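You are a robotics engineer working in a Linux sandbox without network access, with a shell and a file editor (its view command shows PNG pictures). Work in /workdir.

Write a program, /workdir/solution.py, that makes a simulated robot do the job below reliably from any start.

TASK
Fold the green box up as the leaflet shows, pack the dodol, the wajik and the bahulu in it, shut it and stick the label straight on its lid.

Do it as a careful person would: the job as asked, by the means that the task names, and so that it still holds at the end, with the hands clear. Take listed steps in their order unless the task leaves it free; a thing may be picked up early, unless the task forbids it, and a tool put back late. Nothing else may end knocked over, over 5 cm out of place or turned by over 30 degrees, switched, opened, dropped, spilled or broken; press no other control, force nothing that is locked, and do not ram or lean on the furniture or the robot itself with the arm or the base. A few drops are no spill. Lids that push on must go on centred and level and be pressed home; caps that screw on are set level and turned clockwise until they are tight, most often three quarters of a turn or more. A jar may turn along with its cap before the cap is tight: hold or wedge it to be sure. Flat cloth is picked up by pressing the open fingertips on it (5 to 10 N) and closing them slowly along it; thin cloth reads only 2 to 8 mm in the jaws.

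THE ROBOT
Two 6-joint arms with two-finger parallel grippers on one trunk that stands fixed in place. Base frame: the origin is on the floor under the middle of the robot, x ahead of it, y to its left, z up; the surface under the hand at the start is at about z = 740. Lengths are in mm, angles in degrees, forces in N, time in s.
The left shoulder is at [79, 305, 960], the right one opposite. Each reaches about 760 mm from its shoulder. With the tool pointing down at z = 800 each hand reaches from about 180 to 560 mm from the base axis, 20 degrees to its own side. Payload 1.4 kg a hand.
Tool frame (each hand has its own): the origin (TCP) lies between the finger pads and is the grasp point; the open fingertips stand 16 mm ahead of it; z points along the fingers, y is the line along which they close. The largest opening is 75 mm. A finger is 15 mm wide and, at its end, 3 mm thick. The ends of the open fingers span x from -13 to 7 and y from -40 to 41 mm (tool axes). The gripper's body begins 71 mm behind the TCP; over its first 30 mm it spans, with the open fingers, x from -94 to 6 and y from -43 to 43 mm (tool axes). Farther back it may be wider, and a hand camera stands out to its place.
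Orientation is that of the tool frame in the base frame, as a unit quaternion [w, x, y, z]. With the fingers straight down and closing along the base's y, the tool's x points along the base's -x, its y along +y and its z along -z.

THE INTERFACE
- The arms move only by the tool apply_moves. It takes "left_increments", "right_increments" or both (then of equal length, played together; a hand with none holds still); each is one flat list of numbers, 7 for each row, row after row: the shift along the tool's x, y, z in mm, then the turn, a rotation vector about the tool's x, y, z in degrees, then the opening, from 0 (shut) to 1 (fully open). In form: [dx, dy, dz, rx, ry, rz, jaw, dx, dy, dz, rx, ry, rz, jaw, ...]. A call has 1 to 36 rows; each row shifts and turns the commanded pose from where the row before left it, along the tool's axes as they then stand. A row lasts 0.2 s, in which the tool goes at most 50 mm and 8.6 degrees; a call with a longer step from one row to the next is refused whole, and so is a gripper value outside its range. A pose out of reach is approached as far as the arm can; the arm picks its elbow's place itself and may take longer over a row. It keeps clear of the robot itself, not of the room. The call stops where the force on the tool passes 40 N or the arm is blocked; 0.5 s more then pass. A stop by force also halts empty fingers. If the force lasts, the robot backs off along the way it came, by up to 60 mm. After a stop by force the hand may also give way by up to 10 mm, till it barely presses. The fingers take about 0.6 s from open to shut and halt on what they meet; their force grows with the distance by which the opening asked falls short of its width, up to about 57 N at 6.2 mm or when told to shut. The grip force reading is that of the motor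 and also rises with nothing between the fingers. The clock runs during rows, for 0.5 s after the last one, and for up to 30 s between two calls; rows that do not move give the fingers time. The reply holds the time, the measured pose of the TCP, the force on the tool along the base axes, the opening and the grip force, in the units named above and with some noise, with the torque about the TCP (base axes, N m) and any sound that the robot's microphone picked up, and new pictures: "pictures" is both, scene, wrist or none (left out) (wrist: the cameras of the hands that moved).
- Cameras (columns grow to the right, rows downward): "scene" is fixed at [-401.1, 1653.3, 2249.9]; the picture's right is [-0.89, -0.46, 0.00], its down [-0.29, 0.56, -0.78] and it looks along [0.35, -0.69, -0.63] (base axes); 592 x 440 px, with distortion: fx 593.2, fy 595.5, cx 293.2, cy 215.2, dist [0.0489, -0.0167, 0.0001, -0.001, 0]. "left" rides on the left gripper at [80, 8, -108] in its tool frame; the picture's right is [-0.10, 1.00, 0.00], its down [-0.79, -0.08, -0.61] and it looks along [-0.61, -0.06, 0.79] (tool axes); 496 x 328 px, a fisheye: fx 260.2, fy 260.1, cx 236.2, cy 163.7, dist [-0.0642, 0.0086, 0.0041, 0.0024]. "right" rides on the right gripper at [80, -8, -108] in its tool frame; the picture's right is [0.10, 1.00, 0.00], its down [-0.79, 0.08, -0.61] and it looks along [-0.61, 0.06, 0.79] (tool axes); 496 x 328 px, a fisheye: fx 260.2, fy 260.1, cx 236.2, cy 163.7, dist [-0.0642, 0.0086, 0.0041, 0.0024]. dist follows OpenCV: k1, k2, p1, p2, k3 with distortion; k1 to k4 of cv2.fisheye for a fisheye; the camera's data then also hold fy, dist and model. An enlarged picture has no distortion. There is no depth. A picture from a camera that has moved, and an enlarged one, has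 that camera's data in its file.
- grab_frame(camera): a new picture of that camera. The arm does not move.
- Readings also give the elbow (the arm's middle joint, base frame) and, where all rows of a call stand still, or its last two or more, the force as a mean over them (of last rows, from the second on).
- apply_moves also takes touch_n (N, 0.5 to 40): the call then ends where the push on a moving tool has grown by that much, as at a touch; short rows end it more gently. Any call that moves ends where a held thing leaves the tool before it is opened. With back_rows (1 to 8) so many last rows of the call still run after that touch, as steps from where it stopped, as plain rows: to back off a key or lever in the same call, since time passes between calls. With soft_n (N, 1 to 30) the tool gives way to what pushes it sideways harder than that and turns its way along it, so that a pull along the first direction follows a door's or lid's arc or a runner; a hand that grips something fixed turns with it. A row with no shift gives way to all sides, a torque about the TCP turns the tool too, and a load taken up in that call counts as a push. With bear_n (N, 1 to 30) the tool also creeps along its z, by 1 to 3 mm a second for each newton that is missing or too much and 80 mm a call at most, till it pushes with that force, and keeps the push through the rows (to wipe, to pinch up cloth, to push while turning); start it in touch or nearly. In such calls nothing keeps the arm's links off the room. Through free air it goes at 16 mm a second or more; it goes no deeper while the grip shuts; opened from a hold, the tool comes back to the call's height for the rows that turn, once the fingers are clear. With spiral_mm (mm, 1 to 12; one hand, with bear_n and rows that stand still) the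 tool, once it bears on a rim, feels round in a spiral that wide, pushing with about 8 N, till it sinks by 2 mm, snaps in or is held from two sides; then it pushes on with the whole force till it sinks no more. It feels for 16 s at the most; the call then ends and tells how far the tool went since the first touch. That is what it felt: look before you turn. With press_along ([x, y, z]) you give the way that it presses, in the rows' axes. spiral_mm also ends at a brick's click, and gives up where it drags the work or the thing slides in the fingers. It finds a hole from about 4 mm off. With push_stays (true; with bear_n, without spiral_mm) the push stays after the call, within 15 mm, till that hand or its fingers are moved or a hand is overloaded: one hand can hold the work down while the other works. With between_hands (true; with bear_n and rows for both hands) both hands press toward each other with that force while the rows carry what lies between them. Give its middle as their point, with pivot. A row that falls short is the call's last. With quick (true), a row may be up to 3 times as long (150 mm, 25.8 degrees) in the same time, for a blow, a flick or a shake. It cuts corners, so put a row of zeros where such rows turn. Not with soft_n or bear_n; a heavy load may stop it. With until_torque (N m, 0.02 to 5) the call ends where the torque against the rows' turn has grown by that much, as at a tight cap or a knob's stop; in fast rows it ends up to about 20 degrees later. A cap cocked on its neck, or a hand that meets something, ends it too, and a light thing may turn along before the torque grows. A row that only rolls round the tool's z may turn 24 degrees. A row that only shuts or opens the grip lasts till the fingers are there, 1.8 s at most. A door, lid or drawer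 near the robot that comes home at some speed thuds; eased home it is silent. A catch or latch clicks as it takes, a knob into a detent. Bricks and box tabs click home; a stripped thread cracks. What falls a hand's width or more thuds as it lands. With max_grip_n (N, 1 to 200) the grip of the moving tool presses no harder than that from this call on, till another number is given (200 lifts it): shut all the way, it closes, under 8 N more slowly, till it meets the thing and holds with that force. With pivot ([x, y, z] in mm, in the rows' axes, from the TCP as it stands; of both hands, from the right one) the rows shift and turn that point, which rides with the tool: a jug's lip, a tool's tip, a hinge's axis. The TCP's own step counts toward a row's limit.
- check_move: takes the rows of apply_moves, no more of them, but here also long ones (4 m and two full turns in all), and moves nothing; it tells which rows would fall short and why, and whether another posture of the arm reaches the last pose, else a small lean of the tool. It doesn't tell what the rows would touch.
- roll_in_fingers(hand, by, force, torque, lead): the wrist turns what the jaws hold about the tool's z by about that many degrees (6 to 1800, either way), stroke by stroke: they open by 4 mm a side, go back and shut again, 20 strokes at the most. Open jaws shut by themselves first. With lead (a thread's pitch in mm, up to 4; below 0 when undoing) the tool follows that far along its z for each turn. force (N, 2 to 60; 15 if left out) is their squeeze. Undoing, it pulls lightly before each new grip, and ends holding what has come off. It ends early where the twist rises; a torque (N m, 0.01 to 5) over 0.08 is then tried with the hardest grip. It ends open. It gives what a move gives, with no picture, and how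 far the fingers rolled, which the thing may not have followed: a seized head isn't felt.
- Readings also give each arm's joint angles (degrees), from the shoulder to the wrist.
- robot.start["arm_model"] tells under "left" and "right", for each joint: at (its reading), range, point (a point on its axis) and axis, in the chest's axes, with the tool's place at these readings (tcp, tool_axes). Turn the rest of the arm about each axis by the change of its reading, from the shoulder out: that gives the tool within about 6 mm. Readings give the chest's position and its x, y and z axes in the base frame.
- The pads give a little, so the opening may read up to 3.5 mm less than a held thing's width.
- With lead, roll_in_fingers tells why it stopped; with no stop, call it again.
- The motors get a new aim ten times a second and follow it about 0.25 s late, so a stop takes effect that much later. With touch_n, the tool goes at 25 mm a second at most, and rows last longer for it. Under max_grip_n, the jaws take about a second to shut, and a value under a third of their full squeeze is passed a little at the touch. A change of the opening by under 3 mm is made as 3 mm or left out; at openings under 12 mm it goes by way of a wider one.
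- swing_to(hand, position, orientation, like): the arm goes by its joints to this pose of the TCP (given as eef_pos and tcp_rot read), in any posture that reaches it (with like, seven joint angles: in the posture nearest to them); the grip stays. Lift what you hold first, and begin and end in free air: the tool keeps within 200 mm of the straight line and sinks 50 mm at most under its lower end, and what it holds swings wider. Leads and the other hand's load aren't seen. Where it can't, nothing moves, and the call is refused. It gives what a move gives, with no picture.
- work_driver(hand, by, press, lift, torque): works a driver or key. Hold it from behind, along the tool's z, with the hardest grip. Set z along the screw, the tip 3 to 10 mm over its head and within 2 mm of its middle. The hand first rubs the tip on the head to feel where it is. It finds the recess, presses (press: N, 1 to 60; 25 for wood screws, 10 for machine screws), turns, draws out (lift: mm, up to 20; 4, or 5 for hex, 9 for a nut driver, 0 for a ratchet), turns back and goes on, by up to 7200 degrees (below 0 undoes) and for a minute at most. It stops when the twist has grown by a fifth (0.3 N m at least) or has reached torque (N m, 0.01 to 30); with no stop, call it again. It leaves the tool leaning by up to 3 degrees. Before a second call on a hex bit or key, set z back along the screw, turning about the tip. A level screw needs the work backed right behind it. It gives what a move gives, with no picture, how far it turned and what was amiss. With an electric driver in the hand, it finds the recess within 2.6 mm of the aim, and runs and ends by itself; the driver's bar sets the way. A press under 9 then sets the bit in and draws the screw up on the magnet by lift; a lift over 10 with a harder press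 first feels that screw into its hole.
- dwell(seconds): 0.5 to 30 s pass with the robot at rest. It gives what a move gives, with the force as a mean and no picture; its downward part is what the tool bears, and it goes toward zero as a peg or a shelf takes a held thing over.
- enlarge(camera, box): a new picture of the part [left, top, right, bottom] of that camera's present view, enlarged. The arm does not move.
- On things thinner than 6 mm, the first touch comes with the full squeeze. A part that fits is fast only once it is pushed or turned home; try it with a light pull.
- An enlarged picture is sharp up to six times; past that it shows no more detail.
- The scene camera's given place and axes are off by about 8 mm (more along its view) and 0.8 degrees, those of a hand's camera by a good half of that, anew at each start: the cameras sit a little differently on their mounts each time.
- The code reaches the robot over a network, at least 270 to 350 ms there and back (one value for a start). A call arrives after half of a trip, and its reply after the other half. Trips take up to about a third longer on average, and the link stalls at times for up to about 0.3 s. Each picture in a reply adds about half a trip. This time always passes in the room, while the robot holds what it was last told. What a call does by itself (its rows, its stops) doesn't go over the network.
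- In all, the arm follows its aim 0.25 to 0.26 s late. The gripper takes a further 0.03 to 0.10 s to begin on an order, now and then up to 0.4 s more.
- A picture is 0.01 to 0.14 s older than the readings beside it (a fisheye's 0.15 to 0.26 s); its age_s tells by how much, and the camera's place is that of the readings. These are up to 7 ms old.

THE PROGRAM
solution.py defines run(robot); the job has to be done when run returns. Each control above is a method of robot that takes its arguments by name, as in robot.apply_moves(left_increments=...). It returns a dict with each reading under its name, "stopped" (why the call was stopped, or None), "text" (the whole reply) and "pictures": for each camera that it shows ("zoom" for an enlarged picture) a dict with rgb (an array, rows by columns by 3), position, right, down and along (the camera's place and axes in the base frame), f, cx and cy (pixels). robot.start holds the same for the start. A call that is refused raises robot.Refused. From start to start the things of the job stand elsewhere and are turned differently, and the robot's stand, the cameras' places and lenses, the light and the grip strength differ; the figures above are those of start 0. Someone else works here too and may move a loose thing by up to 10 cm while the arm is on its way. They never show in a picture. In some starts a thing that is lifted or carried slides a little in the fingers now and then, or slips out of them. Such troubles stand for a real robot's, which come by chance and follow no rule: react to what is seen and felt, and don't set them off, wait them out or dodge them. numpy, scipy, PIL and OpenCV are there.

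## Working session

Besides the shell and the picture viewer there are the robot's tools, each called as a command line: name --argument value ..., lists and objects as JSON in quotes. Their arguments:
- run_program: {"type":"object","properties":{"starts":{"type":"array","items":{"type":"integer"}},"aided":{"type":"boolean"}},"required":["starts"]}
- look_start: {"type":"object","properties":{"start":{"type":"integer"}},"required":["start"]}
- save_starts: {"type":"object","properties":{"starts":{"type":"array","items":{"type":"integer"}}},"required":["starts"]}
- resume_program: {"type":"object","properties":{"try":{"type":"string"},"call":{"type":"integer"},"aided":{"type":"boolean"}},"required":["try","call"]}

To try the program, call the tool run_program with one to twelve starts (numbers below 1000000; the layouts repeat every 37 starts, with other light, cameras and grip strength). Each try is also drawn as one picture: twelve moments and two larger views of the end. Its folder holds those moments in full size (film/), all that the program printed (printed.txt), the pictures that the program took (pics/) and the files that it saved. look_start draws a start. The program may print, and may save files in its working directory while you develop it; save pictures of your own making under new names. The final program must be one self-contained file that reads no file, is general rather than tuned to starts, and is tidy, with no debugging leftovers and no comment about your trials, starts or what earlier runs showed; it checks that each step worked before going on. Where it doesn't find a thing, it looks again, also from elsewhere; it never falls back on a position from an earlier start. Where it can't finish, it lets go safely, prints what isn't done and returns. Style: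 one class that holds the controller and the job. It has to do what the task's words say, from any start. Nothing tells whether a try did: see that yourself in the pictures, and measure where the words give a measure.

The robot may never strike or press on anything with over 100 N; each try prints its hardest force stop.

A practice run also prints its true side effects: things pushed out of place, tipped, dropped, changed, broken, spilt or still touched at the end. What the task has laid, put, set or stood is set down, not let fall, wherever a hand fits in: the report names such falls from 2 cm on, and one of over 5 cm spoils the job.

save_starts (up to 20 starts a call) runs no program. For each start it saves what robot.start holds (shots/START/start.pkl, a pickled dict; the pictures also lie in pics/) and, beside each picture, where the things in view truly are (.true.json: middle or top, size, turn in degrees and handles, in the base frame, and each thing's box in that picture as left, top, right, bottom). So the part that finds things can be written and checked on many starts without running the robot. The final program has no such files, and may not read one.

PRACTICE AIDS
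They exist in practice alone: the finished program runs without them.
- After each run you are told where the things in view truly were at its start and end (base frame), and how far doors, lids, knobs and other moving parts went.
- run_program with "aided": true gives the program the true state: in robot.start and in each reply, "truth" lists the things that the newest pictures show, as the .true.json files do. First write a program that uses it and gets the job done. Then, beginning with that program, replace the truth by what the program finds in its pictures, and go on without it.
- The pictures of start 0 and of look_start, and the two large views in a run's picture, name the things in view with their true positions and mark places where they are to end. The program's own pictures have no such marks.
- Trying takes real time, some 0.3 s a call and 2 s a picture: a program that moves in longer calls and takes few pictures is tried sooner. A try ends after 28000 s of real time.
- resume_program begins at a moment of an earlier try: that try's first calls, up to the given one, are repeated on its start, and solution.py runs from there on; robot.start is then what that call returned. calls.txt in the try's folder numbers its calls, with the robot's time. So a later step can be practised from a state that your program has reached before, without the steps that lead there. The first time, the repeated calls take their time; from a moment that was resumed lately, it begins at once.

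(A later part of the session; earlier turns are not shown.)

```bash
cd /workdir; cat sm.sh; for n in 0 2 3 5; do echo "=== $n"; timeout 20 ./sm.sh runs/027_start$n/out.txt | cut -c1-200 | head -60; done
```

```text
#!/bin/bash
# sm.sh file: one line per step
python3 - "$@" <<'PY'
import sys,re
for f in sys.argv[1:]:
    print('#',f); cur=''; n=0
    for l in open(f):
        l=l.rstrip()
        if l.startswith('==='):
            print(cur[:260]); m=re.match(r'=== (.*) by (\w)\w+ t=(\d+)\S* cost (\S+) along (\[.*?\]) box (\[.*?\])(.*)',l); cur=f"{m[3]} {m[1]} {m[2]} {re.sub(r'[.]\d','',' '.join((m[6]+m[7]).split()))}"; n=None
        elif re.match(r'\[\d+\] (near|pinch|first|over)',l) and n is None: n=re.match(r'\[(\d+)',l)[1]; cur+=f' c{n}'
        elif 'look' in l and '~' in l and 'NEW' in l: cur+=' | '+' '.join(re.findall(r'\w+=\S+\)',l))
        elif 'NONE' in l: cur+=' NONE'
        elif any(k in l for k in ('SNAG','SIM ','STOPPED','SOUND','Error','DONE')): cur+=' !'+' '.join(l.split()).replace('SIM ','')[:70]
    print(cur[:400])
PY
=== 0
# runs/027_start0/out.txt

86 lever left inner l [ 357 127 -136. ] c43 | li=19(20)
108 lever tuck r [ 354. 124 -135] c52 | tuck=1(1)
131 lever front l [ 359 122. -136. ] c61 | front=5(4)
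157 lever front l [ 361. 124 -135] c69 | front=22(22) rfe=-4(0)
178 fold front from 56 to 95 l [ 360 125 -135. ] !STOPPED stopped in row 13 (left hand): the held thing left the tool; t !STOPPED stopped in row 2 (left hand): the held thing left the tool; th c80 | f
201 fold front from 90 to 142 r [ 364 130 -136. ] !STOPPED stopped in row 14 (right hand): the held thing left the tool;  c90 | front=84(84) rfe=-4(-1)
244 lever tuck r [ 357 125 -136] c98 | tuck=19(20) lfe=-4(-1) rfe=-4(-1)
268 slide by front l [ 355 127 -136] to [ 343 130 -112] c107 | front=83(84) lfe=-4(-1) rfe=-4(-1)
283 lever right inner l [ 339 134 -112] c115 | lfe=-4(-1) ri=20(21)
313 slide by front l [ 341 139 -112] to [ 348 151 -128] c125 | front=83(84) lfe=-4(1)
330 slide by front l [ 341 150 -128] to [ 321 150 -128] c132 | front=83(84) lfe=-2(1)
348 lift the lid r [ 326 148 -127] !STOPPED stopped in row 12 (right hand): the held thing left the tool;  c142 !SNAG the flap is not in the fingers | back=2(0) lfe=-2(1)
381 lift the lid r [ 325 157 -126] c154 !SNAG the flap is not in the fingers | back=1(0) lfe=-3(1)
405 lift the lid r [ 327 163 -127] !STOPPED stopped in row 10 (left hand): the force on the tool passed it !SNAG the arm stopped: stopped in row 10 (left hand): the force on the  | front=84(80) back=2
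=== 2
# runs/027_start2/out.txt

99 lever front r [ 365 -211 -57] c46 | front=8(6)
122 lever front r [ 365 -215 -58] c54 | front=9(6)
144 lever front r [ 363 -216 -58] c63 | front=19(20)
165 fold front from 56 to 95 r [ 362 -216 -58] c72 !SNAG the flap is not in the fingers | front=24(21) rfe=-4(-0)
179 fold front from 56 to 95 r [ 373 -209 -58] c80 | front=46(45)
193 fold front from 90 to 142 l [ 381 -206 -57] !STOPPED stopped in row 8 (left hand): the held thing left the tool; th !STOPPED stopped in row 6 (left hand): the held thing left the tool; th c89 | fr
233 lever left inner r [ 376. -192 -56] c98 | li=18(19)
265 slide by front r [ 377 -197 -56] to [ 327. -188 -40] c108 | front=82(84)
281 lever right inner r [ 332 -183 -41] c116 | ri=20(20)
305 lever tuck l [ 330 -179 -41] c125 | tuck=3(3)
329 lever tuck l [ 334 -174 -41] c134 | tuck=21(22)
350 lift the lid l [ 330 -176. -41] c146 | back=53(53) tuck=7(3)
386 push back l [ 328 -177 -40] c158 NONE NONE NONE | back=52(52) tuck=7(3) lfe=-2(1)
469 push back l [ 298 -204 -25] c179 | back=82(84) lfe=-2(1)
524 slide by front r [ 300 -205 -25] to [ 358 -164 -49] c190 | front=84(84) lfe=-2(1) lw=0(-9) rfe=-3(0)
554 push left back ear l [ 358 -164 -50] c200 | lbe=28(31) lo=-0(-4)
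603 push left back ear l [ 366 -209 -39] | lw=-11(-8) !SNAG the box is not as it was | lbe=30(30) lw=-11(-8)
629 push left back ear l [ 374 -219 -46] c221 | back=84(77) lbe=62(68) NONE
=== 3
# runs/027_start3/out.txt

100 lever left inner r [420 -70 48] c49 | li=1(-0)
124 lever front r [418. -74 47] c58 | front=4(4)
148 lever front r [414. -72 47] c67 | front=20(20)
170 fold front from 56 to 142 r [410 -75 46] c76 | front=85(85)
210 slide by front r [413 -70 47] to [433 -50 47] c86 | front=84(85)
223 lever left inner r [436 -53. 46] c93 !STOPPED right hand out of reach, approached as far as the arm can row  !SNAG the arm stopped: right hand out of reach, approached as far as th | li=4(-0)
239 lever tuck l [426 -61 45] c103 | tuck=6(6) li=4(-0)
274 lever tuck l [425 -56 45] c114 | tuck=1(4) li=4(-0)
306 lever tuck l [430 -63 46] c124 | tuck=20(22)
340 slide by front r [429 -68 46] to [449 -48 46] c135 | front=83(85)
358 slide by front r [431 -54 44] to [451 -54 44] c144 | front=85(84)
376 slide by front r [427 -45 43] to [413 -79 -52] c154 | front=85(85)
398 lever left inner r [ 405 -126 -49] NONE c161 NONE NONE NONE NONE | front=84(40) li=1(-0) rfe=-3(-0)
451 fold front from 90 to 142 l [368. -59 -59] c183 | front=41(83)
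516 lever right inner r [367 -51 -58] c202 !STOPPED stopped in row 2 (right hand): the force on the tool passed it !SNAG the arm stopped: stopped in row 2 (right hand): the force on the  | ri=2(-0)
532 lever right inner r [367 -52 -59] c209 | ri=24(20)
555 slide by front l [365 -47 -59] to [405 -47 -59] c219 | front=82(83) ri=24(20)
573 lever left inner r [399 -49 -60. ] c226 | li=17(18) ri=24(20)
603 slide by front l [399 -52 -59] to [408 -63 -43] c236 | front=82(83) ri=-20(20)
626 lift the lid l [408 -63 -44. ] !STOPPED stopped in row 14 (left hand): the held thing left the tool; t c246 | back=59(-0)
664 slide by front r [411 -64 -43] to [423 -92 -27] NONE c257 NONE | front=82(83) back=0(56)
683 slide by front r [417 -90 -27] to [437 -90 -27] c267 | front=82(83)
704 push back l [427 -94 -26] c277 NONE NONE NONE NONE NONE NONE NONE
812 slide by front r [ 388 -137 -41] to [ 454 -121 -25] c303 | front=81(82)
836 push back l [ 445 -126 -25] c313 | back=59(59) rbe=-4(0)
890 push back l [ 425 -155 -37] NONE c327 | back=82(81) rbe=-4(0)
=== 5
# runs/027_start5/out.txt

97 lever tuck l [457 50 141] c44 | tuck=18(19)
125 lever front l [461 53 140] c54 | front=2(0) rfe=-4(0)
148 lever right inner l [460. 55 141. ] c63 | ri=19(19)
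182 lever front l [458 54 141] c72 | front=0(0)
206 lever front l [456. 56 141] c81 | front=9(8) rfe=13(0)
229 lever front l [453 57 142. ] c91 | front=22(23)
252 fold front from 56 to 142 l [449 56 142] !STOPPED stopped in row 14 (left hand): the held thing left the tool; t c101 !SNAG the flap is not in the fingers | front=56(24)
271 fold front from 56 to 95 l [436 39 141] !STOPPED stopped in row 13 (left hand): the held thing left the tool; t c112 | front=46(46)
288 fold front from 90 to 142 l [434 36 141] c120 | front=84(84)
326 slide by front l [429 40 140] to [ 336 107 -155] c129 | front=83(84)
343 lever left inner l [ 335 103 -156] c136 | li=21(19)
368 slide by front l [ 328 97 -155] to [ 317 89 -139] c145 | front=83(84)
390 lift the lid r [ 313 94 -139] c155 !SNAG the flap is not in the fingers | back=1(0)
422 lift the lid r [ 316. 98 -141] c168 !SNAG the flap is not in the fingers | back=2(0) tuck=18(14)
449 lift the lid r [ 319 108 -140] !STOPPED stopped in row 12 (right hand): the held thing left the tool;  c180 !SNAG the flap is not in the fingers | back=2(0)
```

```bash
cd /workdir; for n in 9 13 15 21; do echo "=== $n"; timeout 20 ./sm.sh runs/027_start$n/out.txt | cut -c1-220 | head -60; done; for n in 0 2 3 5 9 13 15 21; do echo "--- $n"; tail -4 runs/027_start$n/out.txt | cut -c1-250; tail -3 runs/027_start$n/printed.txt | cut -c1-200; done
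```

```text
=== 9
# runs/027_start9/out.txt

91 lever left inner l [318 16 -88] c43 | li=20(21)
114 lever right inner r [319 13. -88] c52 | ri=19(20)
137 slide by left inner l [318 15 -89] to [ 260 9 -105] !STOPPED stopped in row 14 (left hand): the held thing left the tool; t c61 | lt=1(1) li=29(27)
152 lever tuck r [ 261 -13. -104] c67 | tuck=11(14)
176 lever tuck r [ 263 -15 -104] c76 | tuck=28(28)
197 slide by left inner l [ 263 -14 -104] to [ 292 4. -128] !STOPPED stopped in row 12 (left hand): the held thing left the tool; t c86 | lt=0(1) li=32(29)
216 lever front l [ 283 -10 -128] c93 | front=14(16) li=32(29)
256 fold front from 84 to 95 l [ 280 -14 -128] !STOPPED stopped in row 17 (left hand): the held thing left the tool; t c105 !SNAG the flap is not in the fingers | front=28(30)
275 fold front from 56 to 95 l [ 314 -33 -129] !STOPPED stopped in row 13 (left hand): the held thing left the tool; t c114 | front=45(46)
293 fold front from 90 to 142 r [ 311 -33 -131] !STOPPED stopped in row 8 (right hand): the held thing left the tool; t c124 | front=84(83)
335 lift the lid r [ 311. -42 -132. ] !STOPPED stopped in row 13 (right hand): the held thing left the tool;  !STOPPED stopped in row 3 (right hand): the held thing left the tool; t c136 | back=55(54) lid=-3(1) tuck=15(6
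372 push back r [ 314 -40 -131] c149 | back=78(78) tuck=11(6) lfe=-6(-1)
424 push left back ear l [ 298. -32 -138. ] c162 | tuck=10(6) lbe=75(74)
479 push back r [ 300 -29 -137] c178 NONE NONE NONE | front=82(114) back=77(76) lid=4(0) tuck=9(6) lt=-2(1) rfe=0(3) rbe=9(-1)
552 push back r [ 272 -0 -151] c200 !STOPPED right hand out of reach, approached as far as the arm can row  !SNAG the arm stopped: right hand out of reach, approached as far as th NONE NONE | front=113(121) back=108(93) 
=== 13
# runs/027_start13/out.txt

97 lever right inner r [419 25 157. ] c43 | ri=22(21)
124 lever tuck r [420 22 157] c52 | tuck=6(6)
149 lever tuck r [419 17 157] c61 | tuck=24(25)
169 lever front l [419 14 157] c69 | front=7(6)
194 lever front l [414 13. 157] c78 | front=21(21)
215 fold front from 56 to 142 l [412 11 157] !STOPPED stopped in row 12 (left hand): the held thing left the tool; t c89 | front=84(85)
261 slide by front l [419. 25. 157] to [ 381 -8 -130] c101 | front=84(85)
279 lever left inner l [ 376 1 -131] c108 | li=20(21)
305 lift the lid r [ 371 -5. -130] !STOPPED stopped in row 13 (right hand): the held thing left the tool;  !STOPPED stopped in row 3 (right hand): the held thing left the tool; t c121 | back=56(55)
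344 push back r [ 374 -2. -130] c133 NONE | back=56(55)
406 slide by front l [ 336 32 -147] to [ 370 -12 -131] c148 | front=83(85)
437 push back r [ 365 -4 -132] c158 NONE | back=73(55)
496 push back r [ 330 19 -146] c174 | back=82(83) rbe=1(-11)
=== 15
# runs/027_start15/out.txt

105 lever right inner l [511 106 136] c49 | ri=21(20)
132 lever tuck l [512 106 136] c59 | tuck=18(19)
156 lever front l [513 110 135] c69 | front=18(18)
179 fold front from 56 to 142 l [509 110 135] c78 !SNAG the flap is not in the fingers | front=21(20)
194 fold front from 56 to 95 l [497. 94 136] c86 !SNAG the flap is not in the fingers | front=21(20)
209 fold front from 66 to 142 l [478 79 136] c95 | front=84(84) rfe=3(-1)
247 slide by front l [472 75 135] to [ 402 135 -136] c105 | front=84(84)
264 lever left inner l [ 403 133 -136] c112 | li=18(17)
288 lift the lid r [ 398 128 -136] c124 !SNAG the flap is not in the fingers | back=0(0)
318 lift the lid r [ 396 130 -138] !STOPPED stopped in row 12 (right hand): the held thing left the tool;  c137 | back=58(0)
350 slide by front l [ 390 132 -139] to [ 396 137. -147] NONE c148 | front=84(84) back=0(54)
365 push back r [ 397 133 -148] c158 NONE NONE NONE NONE NONE NONE NONE
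471 slide by front l [ 370 164 -163] to [ 453 145 -171] c184 | front=84(84)
493 push back r [ 449. 156 -172] NONE c193 | back=86(86) lbe=-5(0) rbe=-1(-10)
546 push right back ear r [ 460 156 -172] c208 | back=86(79) lbe=-0(-10) rbe=-2(74)
631 slide by front l [ 461 154 -172] to [432 127 107] c230 | front=83(84)
672 push back r [445 139. 110. ] c240 | back=89(88)
=== 21
# runs/027_start21/out.txt

100 lever right inner r [330 -76. -74] c45 | ri=1(1)
124 lever left inner l [330 -71 -75] c54 | li=17(18)
157 lever right inner r [328 -69. -75. ] c64 | ri=0(1)
178 lever right inner r [325 -64 -75] c73 | ri=1(1)
198 slide by left inner l [327. -61 -76] to [305 -87 -92] !STOPPED stopped in row 14 (left hand): the held thing left the tool; t c83 | lt=0(1) li=26(24)
213 lever right inner r [ 305. -115 -91] c89 | ri=22(22)
235 lever tuck r [ 297 -114 -93] c98 | tuck=11(11)
261 lever tuck r [ 297 -114 -93] c108 | tuck=23(26)
284 slide by left inner l [ 298 -108 -94] to [ 321 -74 -110] !STOPPED stopped in row 13 (left hand): the held thing left the tool; t c118 | lt=0(1) li=31(28)
299 lever front r [ 315 -92 -110] c125 | front=17(20)
331 fold front from 84 to 95 r [ 317 -96 -111. ] c135 !SNAG the flap is not in the fingers | front=33(34)
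347 fold front from 56 to 95 r [ 336 -95 -115. ] !STOPPED stopped in row 14 (right hand): the held thing left the tool;  c144 | front=46(47)
362 fold front from 90 to 142 r [ 334 -96 -115] !STOPPED stopped in row 8 (right hand): the held thing left the tool; t c152 | front=84(84) rfe=2(-1)
399 slide by front l [ 332 -98 -115] to [ 325 -1 -139] c161 | front=83(84) rfe=2(-1)
422 lift the lid r [ 324 -3 -140] !STOPPED stopped in row 13 (right hand): the held thing left the tool;  c171 | back=54(54) rfe=2(-1)
464 push back r [ 322 -6 -140] c183 | back=86(84) rfe=2(-1)
510 push left back ear l [ 322 -7 -140] c196 | back=81(77) lbe=76(74) lt=-3(1) rfe=2(-1) rbe=-0(-4)
570 push back r [ 319 -3 -141] c214 | front=81(91) back=86(85) lt=-4(0) li=27(22) rfe=2(-1)
621 slide by front l [ 302 23. -152] to [ 402 -17. -152] c226 | front=90(84)
653 push left front ear l [ 395. -11 -152] !SNAG the right hand has no free way | lfe=-3(-1)
674 push left front ear l [ 395 -11 -152] !SNAG the right hand has no free way | lfe=-3(-1)
691 push left front ear l [ 396 -10 -152] !SNAG the right hand has no free way | lfe=-3(-1)
--- 0
  look right [168] hits 206 0.84 misfit 1 place [ 323.4  166.9 -125.8] NEW front=84(80)~2.4 back=2(0)~0.9 0.2s
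steps 15 fold
END Over()
[168] end t=419.4 B328,170,742,-125,0 fw=79.5 lbe=1.3 liw=20.1 tf=14.5
--- 2
  look left [244] NONE 0.1s
steps 19 fold
END Over()
[244] end t=722.9 B379,-212,741,-46,0 bw=76.8 fw=82.7 lbe=68.1 lfe=1.2 liw=18.7 llw=-7.9 lwt=0.6 l=1.3 tf=2.8
--- 3
  look left [338] hits 299 0.78 misfit 2 place [ 421.4 -164.3  -41.2] NEW back=82(81)~0.5 rbe=-4(0)~6.9 0.2s
steps 27 fold
END Over()
[338] end t=960.2 B426,-156,742,-40,0 bw=81.2 fw=83.9 lbe=-0.9 lfe=-1.0 llw=1.1 tf=8.6
--- 5
  look right [187] hits 185 0.78 misfit 2 place [ 324.1  120.  -141. ] NEW back=2(0)~1.1 0.1s
steps 16 fold
END Over()
[187] end t=474.6 B329,125,742,-140,0 fw=83.2 lfe=-1.1 liw=19.4 tf=20.1
--- 9
  look right [213] hits 93 0.82 misfit 6 place [ 184.6   86.7 -106.6] NEW  0.1s
steps 16 fold
END Over()
[213] end t=596.3 B177,90,741,-105,0 bw=92.7 fw=120.6 lbe=72.0 llw=-1.2 l=38.0 rbe=-1.2 rlw=-11.7 tf=5.8
--- 13
  look right [183] hits 128 0.88 misfit 1 place [ 329.9   23.1 -148.4] NEW  0.1s
steps 14 fold
END Over()
[183] end t=545.8 B329,19,742,-149,0 bw=82.9 fw=84.5 lbe=-0.8 lfe=-1.0 liw=19.9 l=1.4 tf=3.3
--- 15
  look right [248] hits 247 0.96 misfit 1 place [500.  153.2 127.5] NEW back=89(88)~1.2 0.7s
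steps 18 fold
END Over()
[248] end t=723.5 B504,143,742,126,0 bw=88.2 fw=83.8 l=9.5 rbe=73.4 rfe=-0.9 riw=20.1 rlw=1.5 tf=9.0
--- 21
  look left [248] hits 158 0.81 misfit 1 place [ 397.6  -10.6 -152.6] NEW lfe=-3(-1)~0.5 0.2s
steps 23 fold
END Over()
[248] end t=710.0 B389,-8,741,-152,0 bw=82.9 lbe=74.2 lfe=-1.1 liw=22.5 llw=0.8 low=0.6 l=0.7 tf=3.4
```

```bash
cd /workdir; cat src/40_fold.py
```

```text
    # ---------------------------------------------------------------- folding

    @staticmethod
    def set_by(rest, angle, seconds=0):
        """Where a crease rests after it has been held at an angle."""
        slack = YIELD * np.exp(-seconds / CREEP)
        return min(rest, SET_SHARE * (angle + slack)) if angle < -slack else max(rest, SET_SHARE * (angle - slack))

    def moment(self, name, angle, rest=None):
        """The moment (N mm) that holds a crease at an angle."""
        return CREASE * self.panels[name].length * (angle - self.set_by(self.angles[name] if rest is None else rest, angle))

    def flap_angle(self, name):
        return self.angles[name] + (self.angles[name.replace("inner", "top")] if "inner" in name else 0)

    @staticmethod
    def flap_at(name, angle):
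        """The crease angles that turn a flap. An inner wall turns about two creases."""
        top = angle ** 3 / 180 ** 2 / 2
        return {name: angle - top, name.replace("inner", "top"): top} if "inner" in name else {name: angle}

    def ears(self, name):
        return [child for child, panel in self.panels.items() if panel.parent == name and "ear" in child]

    def kin(self, name):
        """The panels that fingers may touch when they take a flap."""
        return [name, self.panels[name].parent, *(ear for ear in self.ears(name) if self.angles[ear] < 20)]

    def lever_step(self, name, top):
        """One finger presses on a flat flap's crease, the other takes its edge, and the hand tips it up."""
        panel, (length, spots) = self.panels[name], FLAPS[name]
        spot, flip, lean = choices(spots, (1, -1), (0, 8, -8))
        crease, x = panel.hinge + panel.axis * spot[:, None] + Z * HALF_CARD, panel.axis * flip[:, None]
        turns = aimed(-Z * cos(lean[:, None]) + x * sin(lean[:, None]), x)
        outward = np.sign(turns[:, :, 1] @ panel.way)
        rest = max(self.flap_angle(name), 0)
        depth = length * sin(rest)

        def on(angle, along, up=0, jaw=None, share=1.0, **more):
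            heel = along * (np.exp(1j * np.radians(angle)) if along > 0 else 1)
            span = length * np.exp(1j * np.radians(angle)) - heel
            jaw = jaw or np.sqrt(abs(span) ** 2 - depth ** 2)
            tilt = np.degrees(np.angle(span) - np.arcsin(depth / abs(span))) - 3
            at = np.c_[-6.3 * np.sign(lean), -outward * jaw / 2, 0 * lean]
            goal = placed(spin(panel.axis, tilt) @ turns, crease + panel.way * heel.real + Z * (heel.imag + up), at)
            return to(goal, jaw=jaw, at=at * (1, share, 1), angles={name: angle}, **more)

        start, share = length * cos(rest) + 6.5 - OPEN, self.random.uniform(0.5, 0.75)
        lift = [on(rest + top * t, min(start + 2.5, -3) * (1 - t)) for t in np.linspace(0, 1, 7)[1:]]
        step = self.step(
            "lever " + name, self.lever, abs(lean) / 1.5, self.kin(name),
            above=[on(rest, start, 50, OPEN)], near=[on(rest, start, 9, OPEN)],
            press=[on(rest, start, 0, OPEN, 0.2, force=-3 * Z, rows=2), to(rows=2),
                   on(rest, start, 0, OPEN, share, force=-LEVER_PRESS * Z, rows=2), on(rest, start + 2.5, share=share, rows=4)],
            lift=lift, leave=[on(rest + top, -6, 0, OPEN, force=0 * Z, rows=2), on(rest + top / 2, -8, 8, OPEN), on(rest + 8, start, 60, OPEN)])
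        step.phases["lift"] = [dict(way, jaw=0) for way in [dict(step.phases["press"][-1], rows=2), *lift]]
        step.seconds = 10 * (top < 40)
        step.after, step.disturbs = {name: self.set_by(rest, rest + top, step.seconds)}, self.ears(name)
        return step

    def lever(self, job):
        self.begin(job)
        self.play(job, "near")
        self.settle(job.hand)
        self.play(job, "press", max_grip_n=200)
        self.play(job, "lift", max_grip_n=self.random.uniform(9, 12.5))
        if job.step.seconds:
            self.wait(job.step.seconds)
        self.play(job, "leave", max_grip_n=200)

    def pinch_ways(self, name, spots, leans, angle=90.0, depth=30.0, held=False):
        """Waypoints that close a hand on a raised flap and stand it at an angle; the grip on it; the costs."""
        panel, rest = self.panels[name], self.flap_angle(name)
        length = FLAPS[name][0]
        spot, flip, lean = choices(spots, (1, -1), leans)
        x = panel.axis * flip[:, None]
        turns = aimed(-panel.way * cos(lean[:, None]) + x * sin(lean[:, None]), x)
        outward = -np.sign(turns[:, 2, 1])
        frame = self.folded(self.flap_at(name, angle))[name]

        def at_edge(a, deep, jaw, clear=0, **more):
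            edge = carry(self.folded(self.flap_at(name, a))[name], panel.hinge + panel.way * length + panel.axis * spot[:, None])
            at = np.c_[-6.3 * np.sign(lean), outward * (jaw / 2 - clear), 0 * lean]
            goal = placed(frame[:3, :3] @ turns, edge - frame[:3, :3] @ panel.way * deep, at)
            low = 2 - goal[:, 2, 3] + abs(goal[:, 2, 1]) * jaw / 2 + abs(goal[:, 2, 0]) * 6.3
            return to(goal @ shift(np.outer(np.maximum(low, 0) / goal[:, 2, 2].clip(max=-0.3), Z)), jaw=jaw,
                      angles=self.flap_at(name, a), **more)

        if rest < angle - 22:
            depth = min(depth, length * sin(rest))
            stages = np.linspace(rest, angle, 2 + int((angle - rest) / 11))[:-1]
            spans = depth / np.tan(np.radians(stages + 90 - angle))
            wide = min(spans[0] + 28, OPEN)
            ways = [at_edge(rest, deep, wide, 12) for deep in (-22, depth)]
            ways += [at_edge(a, depth, min(span + 4, wide - 8), -1.5, force=-PINCH_PRESS * Z, rows=2) for a, span in zip(stages, spans)]
        else:
            slant = depth * np.tan(np.radians(min(rest - angle, 55)))
            ways = [at_edge(rest, deep, 36 + abs(slant), 18 + max(slant, 0)) for deep in (-22, depth)] + [to(rows=2)]
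        ways += [at_edge(angle, depth, 0, rows=3), to(force=-PINCH_PRESS * Z * (not held), rows=2)]
        return ways, inv(frame) @ ways[-2]["goal"], abs(lean) / 5 + abs(angle - 90) / 8

    def pinch(self, job):
        self.play(job, "pinch", max_grip_n=200)
        if self.width(job.hand) > 4:
            self.await_jaws(job.hand)
        if not 0.8 < self.width(job.hand) < 6 + 7 * ("outer" in job.step.title):
            raise Snag("the flap is not in the fingers")
        planned = self.arms[job.hand].goal
        off = self.where(job.hand)[:3, 3] - planned[:3, 3]
        job.place, job.slip = shift(off * (1, 1, 0)) @ job.place, shift(planned[2, :3] * off[2])

    def letting_go(self, name, grip, angles):
        frame = self.folded(angles)[name]
        along = frame[:3, :3] @ self.panels[name].way
        return [to(frame @ grip, jaw=0, angles=angles, force=0 * Z), to(jaw=34, rows=2), to(shift(along * 55) @ frame @ grip)]

    def fold_step(self, name, peak, seconds, angle):
        """A hand pinches a raised flap and bends it over, against the table."""
        ways, grip, costs = self.pinch_ways(name, FLAPS[name][1], (0, 15, -15, 30, -30, 42, -42), angle)
        rest = self.set_by(self.flap_angle(name), peak - 15 * ("inner" in name), seconds)

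        def at(a):
            angles = self.flap_at(name, a)
            frame = self.folded(angles)[name]
            moment = self.moment(name, angles[name]) * (a > rest)
            hinge = carry(inv(grip), self.panels[name].hinge + self.panels[name].axis * (grip[:, :3, 3] @ self.panels[name].axis)[:, None, None])
            lever = (inv(frame @ grip)[:, :3, :3] @ self.panels[name].way) * -moment / PINCH_PRESS
            return to(frame @ grip, jaw=0, angles=angles, force=-PINCH_PRESS * Z, at=hinge[:, 0] + lever)

        loose = max(min(angle, rest + 35), rest)
        step = self.step(
            f"fold {name} from {angle} to {peak}", self.fold, costs, self.kin(name), above=ways[:1], pinch=ways[1:],
            over=[at(a) for a in np.linspace(angle, peak, 2 + int((peak - angle) / 14))[1:]],
            back=[at(a) for a in np.linspace(peak, loose, 2 + int((peak - loose) / 20))[1:]],
            leave=self.letting_go(name, grip, self.flap_at(name, loose)))
        step.seconds, step.after = seconds, self.flap_at(name, rest)
        step.disturbs = self.ears(name)
        return step

    def fold(self, job):
        self.begin(job)
        self.pinch(job)
        self.play(job, "over")
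        if job.step.seconds:
            self.settle(job.hand, times=1, within=4)
            self.wait(job.step.seconds)
        self.play(job, "back")
        self.play(job, "leave")

    def handles(self):
        """Grips on the standing flaps, by which the box can be slid."""
        steps, flat = [], self.angles["back"] < 70
        for name, cost in (("front", 0), *((h + " inner", 12 * flat) for h in HANDS), ("tuck", 24)):
            rest = self.flap_angle(name)
            if rest < 13 or self.folded()[self.panels[name].line[-2 - ("inner" in name)]][2, 2] < cos(12):
                continue
            for angle in (56, 64) if rest < 30 or cost else (90, 70) if rest < 70 else (90,):
                ways, grip, costs = self.pinch_ways(name, FLAPS[name][1], (0, 17, -17, 32, -32), angle)
                steps.append(self.step("slide by " + name, self.slide, costs + cost + 14 * (rest < 30), self.kin(name), above=ways[:1],
                                       pinch=ways[1:], leave=self.letting_go(name, grip, self.flap_at(name, angle))))
                steps[-1].after = self.flap_at(name, self.set_by(rest, angle, 6))
        return steps + [self.wall_handle(side) for side in HANDS if self.flap_angle(side + " inner") > 170]

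    def wall_handle(self, side, press=PINCH_PRESS):
        y, flip, lean = choices((0, -14, -28), (1, -1), (0, 17, -17, 32, -32))
        x = Y * flip[:, None]
        goals = pose(aimed(-Z * cos(lean[:, None]) + x * sin(lean[:, None]), x), np.c_[0 * y - 95 * SIDE[side], y, 0 * y + 42])
        return self.step(f"slide by {side} outer", self.slide, abs(lean) / 5 + abs(y) / 12, self.side_wall(side),
                         above=[to(shift(0, 0, 48) @ goals, jaw=36)],
                         pinch=[to(goals, force=-press * Z * (press > PINCH_PRESS)), to(rows=2), to(jaw=0, rows=3), to(force=-press * Z, rows=2)],
                         leave=[to(force=0 * Z), to(jaw=34, rows=2), to(shift(0, 0, 55) @ goals)])

    def steadied(self, step, side):
        """Has the other hand hold the box by the far side wall during a step, if that wall stands."""
        if self.flap_angle(OTHER[side] + " inner") > 165:
            step.holders, step.hold = self.wall_handle(OTHER[side], PINCH_HOLD), PINCH_HOLD
        return step

    def side_wall(self, side):
        return [name for name in self.panels if side in name and "wing" not in name]

    def against(self, name, angles, turns, points):
        """Poses in which shut fingers lie against the outer face of a panel, and how far they had to give way."""
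        panel, frame = self.panels[name], self.folded(angles)[name]
        goals = pose(turns, carry(frame, points))
        balls, radii = carry(inv(frame) @ goals, self.fingers[:, :3]), self.fingers[:, 3]
        inside = (balls[..., :2] @ panel.normals.T < panel.limits + radii[:, None]).all(-1)
        depth = np.where(inside, balls[..., 2] + radii, 0).max(-1)
        goals = shift(-frame[:3, 2] * depth[:, None]) @ goals
        goals[:, 2, 3] = np.maximum(goals[:, 2, 3], 8)
        return goals, depth

    def push_step(self, name, peak, seconds):
        """Shut fingers push a standing flap over, while the other hand holds the box."""
        panel, rest = self.panels[name], self.angles[name]
        if "ear" in name:
            radius, spots = 40, (82 * np.sign(panel.outline[0, 1]) * panel.axis[1],)
        else:
            radius, spots = FLAPS[name][0] - 16, FLAPS[name][1]
        turns, tilts = uprights((14, 28, 40, 50))
        k, spot, follow = choices(range(len(turns)), spots, (0, 0.4, 0.8) if "ear" in name else (0,))
        axis = self.folded()[name][:3, :3] @ panel.axis
        points = (panel.hinge + panel.way * radius + panel.axis * spot[:, None]) * (1, 1, 0)
        after = self.set_by(rest, peak, seconds)
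        depths = []

        def at(a, clear=0, up=0, share=None):
            goals, depth = self.against(name, {name: a}, spin(axis, follow * (a - peak)) @ turns[k], points)
            normal = self.folded({name: a})[name][:3, 2]
            depths.append(depth)
            force = self.moment(name, a) if share is None else self.moment(name, peak) * share
            return to(shift(-unit(normal * (1, 1, 0.01)) * clear) @ goals @ shift(0, 0, -up), jaw=0, angles={name: a}, force=normal * force / radius)

        start, angles = [at(rest, 18, 55), at(rest, 14)], np.linspace(rest, peak, 10)
        over = [at(a) for a in angles]
        step = self.step(
            "push " + name, self.push, tilts[k] / 5 + np.max(depths, 0) / 3, (name,), True, above=start[:1],
            over=start[1:] + over,
            leave=[at(after + (peak - after) * t, share=t) for t in (0.66, 0.33, 0)] + [at(after - 4, 8, share=0), at(after - 4, 8, 65, 0)])
        step.holds, step.after = dict(over=seconds), {name: after}
        return step

    def back_step(self, meet):
        """Shut fingers push the back wall over from behind. Until they meet it at an angle, the hand brushes the lid along."""
        panel, rest, peak = self.panels["back"], self.angles["back"], 146
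        turns, tilts = uprights((14, 26, 38))
        k, spot = choices(range(len(turns)), (0, 32, -32, 64, -64))
        points = panel.hinge * Y + 48 * Y + X * spot[:, None]
        after, meet = self.set_by(rest, peak, WALL_TIME), max(meet, rest)

        def at(a, share):
            angles = {"back": a, "lid": self.angles["lid"] + max(a - 115, 0) / 6}
            force = self.folded(angles)["back"][:3, 2] * self.moment("back", peak) * share / 48
            return to(self.against("back", angles, turns[k], points)[0], jaw=0, angles=angles, force=force)

        first = at(meet, 0)["goal"]
        balls, radii = self.hand_balls("left", first, 0), self.radii[:len(self.hand)]
        behind = np.minimum(balls[..., 2] / np.tan(np.radians(rest)), 168 * cos(rest) + 58 * max(cos(rest + self.angles["tuck"]), 0))
        clear = shift(np.outer((FLOOR_Y + behind + (radii + 14) / sin(rest) - balls[..., 1]).max(1), Y)) @ first
        above = to(shift(0, 45 * cos(rest), 45) @ clear, jaw=0, force=0 * Z)
        step = self.step(
            "push back", self.push, tilts[k] / 8 + abs(spot) / 16, ("back", "lid"), True, above=[above],
            over=[to(clear)] + [at(a, (a - 55) / (peak - 55)) for a in np.linspace(meet, peak, 5)],
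            leave=[at(a, (a - after) / (peak - after)) for a in np.linspace(peak, meet, 3)[1:]]
            + [to(clear, force=0 * Z, angles={}), dict(above, angles={})])
        step.holds, step.after, step.disturbs = dict(over=WALL_TIME), {"back": after}, ["lid", *self.ears("back")]
        return step

    def push(self, job):
        self.begin(job)
        self.hold(job)
        self.bend(job)

    def linked(self, name, grip, angles, rests, press=0.0):
        """A waypoint for a hand that holds a panel and bends the parallel creases that lead to it."""
        frames, axis = self.folded(angles), self.panels[name].axis
        rests.update({k: self.set_by(rest, angles[k]) for k, rest in rests.items()})
        hinges = np.array([carry(frames[k], self.panels[k].hinge) for k in rests])
        moments = np.array([self.moment(k, angles[k], rest) for k, rest in rests.items()])
        levers, goal = np.cross(axis, hinges[-1] - hinges), frames[name] @ grip
        force = np.linalg.solve(levers.T @ levers + 150 * np.eye(3), levers.T @ (moments - moments[-1]) - 150 * press * Z)
        point = hinges[-1] + np.cross(force, axis) * moments[-1] / max(force @ force, 4) + axis * (goal[:, :3, 3] @ axis)[:, None]
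        return to(goal, jaw=0, angles=angles, force=force, at=carry(inv(goal), point[:, None])[:, 0])

    def lift_step(self, slope, peak, last):
        """A hand takes the tuck and draws lid and back wall up by it, like one taut strut."""
        back, lid = self.angles["back"], self.angles["lid"]
        slope = max(slope, back + lid + self.angles["tuck"] - 10)
        ways, grip, costs = self.pinch_ways("tuck", (0, 28, -28, 52, -52), (0, 14, -14, 28, -28, 40, -40), slope - back - lid, 34, True)

        def at(a, pull):
            angles = {"back": a, "lid": lid + (a - back) / 11 * (pull > 1)}
            angles["tuck"] = np.interp(a, (back, back + 45, peak), (slope, slope + 14, last)) - a - angles["lid"]
            frame = self.folded(angles)["lid"][:3, :3]
            force = frame @ (0, pull * min(a / 60, 1), self.moment("back", a) / 200 * (pull > 1) + 0.2)
            return to(self.folded(angles)["tuck"] @ grip, jaw=0, angles=angles, force=force)

        rest = self.set_by(back, peak)
        leave = [at(a, 1) for a in np.linspace(peak, rest + 8, 4)[1:]]
        step = self.step("lift the lid", self.bend_by_pinch, costs, ("tuck",), True, above=ways[:1], pinch=ways[1:],
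                         over=[at(a, 2.5) for a in np.linspace(back, peak, 10)[1:]],
                         leave=leave + self.letting_go("tuck", grip, leave[-1]["angles"]))
        step.holds, step.after, step.disturbs = dict(over=0), {"back": rest - 12}, ["lid", "tuck", *self.ears("back")]
        return step

    def bend_by_pinch(self, job):
        self.begin(job)
        self.hold(job)
        self.pinch(job)
        self.bend(job)

    def raise_step(self, side, slope):
        """A hand pinches an inner wall and stands its outer wall up."""
        name, outer = side + " inner", side + " outer"
        ways, grip, costs = self.pinch_ways(name, (0, 22, -22), (0, 15, -15, 28, -28, 40, -40))
        fold = self.flap_angle(name)

        def at(a, top):
            return {outer: a, **self.flap_at(name, top - a)}

        rests = {k: self.angles[k] for k in (outer, name)}
        over = [self.linked(name, grip, at(92 * t, 90 + (slope - 90) * t), rests, PINCH_PRESS) for t in np.linspace(0, 1, 8)[1:]]
        rest = self.set_by(0, 92, 4)
        step = self.step(
            "raise " + side, self.bend_by_pinch, costs + (120 - slope) / 3, (name,), True, above=ways[:1], pinch=ways[1:],
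            over=over, leave=self.letting_go(name, grip, at(rest + 4, min(rest + fold, slope))))
        step.holds, step.after = dict(over=4), {outer: rest}
        return self.steadied(step, side)

    def roll_step(self, side, deep):
        """One finger rolls the inner wall in, the other backs the outer wall, and both squeeze the tabs home."""
        name, outer = side + " inner", side + " outer"
        panel, fold, start = self.panels[name], self.flap_angle(name), self.angles[outer]
        spot, flip, lean, tilt = choices((0, 9, 18), (1, -1), (0, 14, -14, 24, -24, 34, -34), (25, 15))
        spot = -spot * panel.axis[1]
        x = panel.axis * flip[:, None]
        turns = aimed(-Z * cos(lean[:, None]) + x * sin(lean[:, None]), x)
        inward = -np.sign(turns[:, :, 1] @ panel.way)

        def at(a, bent, radius, jaw, share, force, clear=0, up=0, **more):
            angles = {outer: a, **self.flap_at(name, bent)}
            frame = self.folded(angles)[name]
            point = carry(frame, (panel.hinge + panel.way * radius + panel.axis * spot[:, None]) * (1, 1, 0))
            tip = np.c_[-6.3 * np.sign(lean), inward * (jaw / 2 + 2.7 * (a + bent < 170)), 0 * lean]
            goal = placed(spin(panel.axis, -tilt * share) @ turns, point + panel.way * clear + Z * up, tip)
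            return to(goal, jaw=jaw, angles=angles, at=tip, force=frame[:3, 2] * force * 0.4 * (1 if jaw > 50 else Z), **more)

        step = self.step(
            "roll " + side, self.roll, abs(lean) / 4 + abs(spot) / 7 + (25 - tilt) / 3, self.side_wall(side), True,
            above=[at(start, fold, 38, 66, 1, 0, 14, 45)],
            over=[at(start, fold, 38, 66, 1, 0, 14), at((start + 80) / 2, fold + 8, 38, 66, 1, 1.5), at(80, max(fold + 16, 60), 38, 66, 1, 2.5),
                  at(85, max(fold + 20, 80), 38, 66, 1, 4), at(88, 100, 38, 66, 1, 5)],
            down=[at(90, 104, 38, 46, 1, 5, rows=3), at(90, 120, 38, 43, 0.6, 5, rows=2), at(90, 136, 40, 37, 0.3, 5, rows=2),
                  at(90, 152, 40, 28, 0, 5, rows=2), at(90, 166, (40 + deep) / 2, 20, 0, 4, rows=2), at(90, 174, deep, 14, 0, 2, rows=2)],
            squeeze=[at(90, 180, deep, 10, 0, 0), to(jaw=0, force=-4 * Z, rows=4)],
            leave=[to(jaw=30, force=0 * Z, rows=2), at(90, 180, deep, 30, 0, 0, -10, 75)])
        step.after = {outer: 90, **self.flap_at(name, 180)}
        step.mishaps = [{outer: a, side + " top": top, name: 92} for a, top in ((57, 12), (75, 30))]
        return self.steadied(step, side)

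    def roll(self, job):
        self.begin(job)
        self.hold(job)
        for phase in ("over", "down", "squeeze", "leave"):
            self.play(job, phase, max_grip_n=200)
        self.end(job)

    def flap_steps(self, name, enough, peak=0, seconds=0):
        """The steps, each with its rank, that bring a flap nearer to standing."""
        angle = self.flap_angle(name)
        if angle > enough:
            return []
        if angle < 13:
            return [(rank, self.lever_step, name, top) for rank, top in ((2, 48), (4, 38), (12, 28))]
        if angle < 38:
            return [(rank, self.fold_step, name, top, seconds * (top == peak), start)
                    for rank, start, top in ((0, 56, peak), (0.5, 56, 95), (2, 66, peak), (2.5, 66, 100), (9, 84, 95))]
        return [(0, self.fold_step, name, peak, seconds, start) for start in (90, 72)] + [(1, self.push_step, name, peak, seconds)]

    def side_steps(self, side):
        """The steps, each with its rank, that bring a side wall on once its ears are in."""
        if self.angles[side + " outer"] > 40:
            return [(rank, self.roll_step, side, deep) for rank, deep in ((0, 48), (1, 36)) if self.flap_angle(side + " inner") < 170]
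        return self.flap_steps(side + " inner", 35, 112) or [(0, self.raise_step, side, slope) for slope in (120, 100)]

    def folding_steps(self):
        """The steps that can come next, each with its rank. There are none once the tray stands."""
        a, steps = self.angles, []
        flat = [side for side in HANDS if a[side + " outer"] < 20]
        if a["back"] < 13:
            steps = [step for name in ("left inner", "right inner", "tuck") for step in self.flap_steps(name, 13)]
            steps += self.flap_steps("front", 78, 142, WALL_TIME)
        if len(flat) == 2:
            if not steps and a["back"] < 32:
                steps = [(0, self.lift_step, 56, 120, 116), (1, self.lift_step, 56, 113, 104), (3, self.lift_step, 64, 113, 104)]
            if not steps and a["back"] < 78:
                steps = [(0, self.back_step, 104), (3, self.back_step, 117)]
            steps = steps or self.flap_steps("front", 76, 142, WALL_TIME)
        ears = [[f"{side} {end} ear" for end in ("back", "front") if a[f"{side} {end} ear"] < 57] for side in flat]
        steps = steps or [(rank, self.push_step, names[0], peak, 10) for names in ears if names for rank, peak in ((0, 126), (1, 112))]
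        begun = [side for side in HANDS if 35 < self.flap_angle(side + " inner") < 170 and side not in flat]
        steps = steps or [step for side in begun or HANDS for step in self.side_steps(side)]
        return [(rank, make(*args)) for rank, make, *args in steps]

    def advance(self, steps, move=False):
        """Does the best of some steps that can be done. Where there is no good one, or if told to, it moves the box."""
        ranked = sorted(((rank + 3 * self.failures.get(step.title, 0), step) for rank, step in steps), key=lambda s: s[0])

        def first(steps):
            return next(filter(None, (self.arrange(step, self.box) for step in steps if not move)), None)

        safe = self.box_room(self.box[None])[0, -2:].min() > -20
        job = (safe and first(step for rank, step in ranked if rank < 10) or self.shift_for([step for rank, step in steps if rank < 10])
               or first(step for rank, step in ranked))
        if not job:
            raise Snag("no step can be done with the box where it is")
        before = dict(self.angles)
        try:
            job.step.run(job)
        except Snag as snag:
            self.recover(snag)
        self.inspect(job.hand, job.step.after, job.step.disturbs, job.step.mishaps)
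        if hasattr(job, "way"):
            self.failures = {}
        elif all(abs(self.angles[name] - before[name]) < 3 for name in job.step.after):
            self.failures[job.step.title] = self.failures.get(job.step.title, 0) + 1

    def fold_tray(self):
        steps = self.folding_steps()
        if steps:
            self.advance(steps)
        return not steps
```

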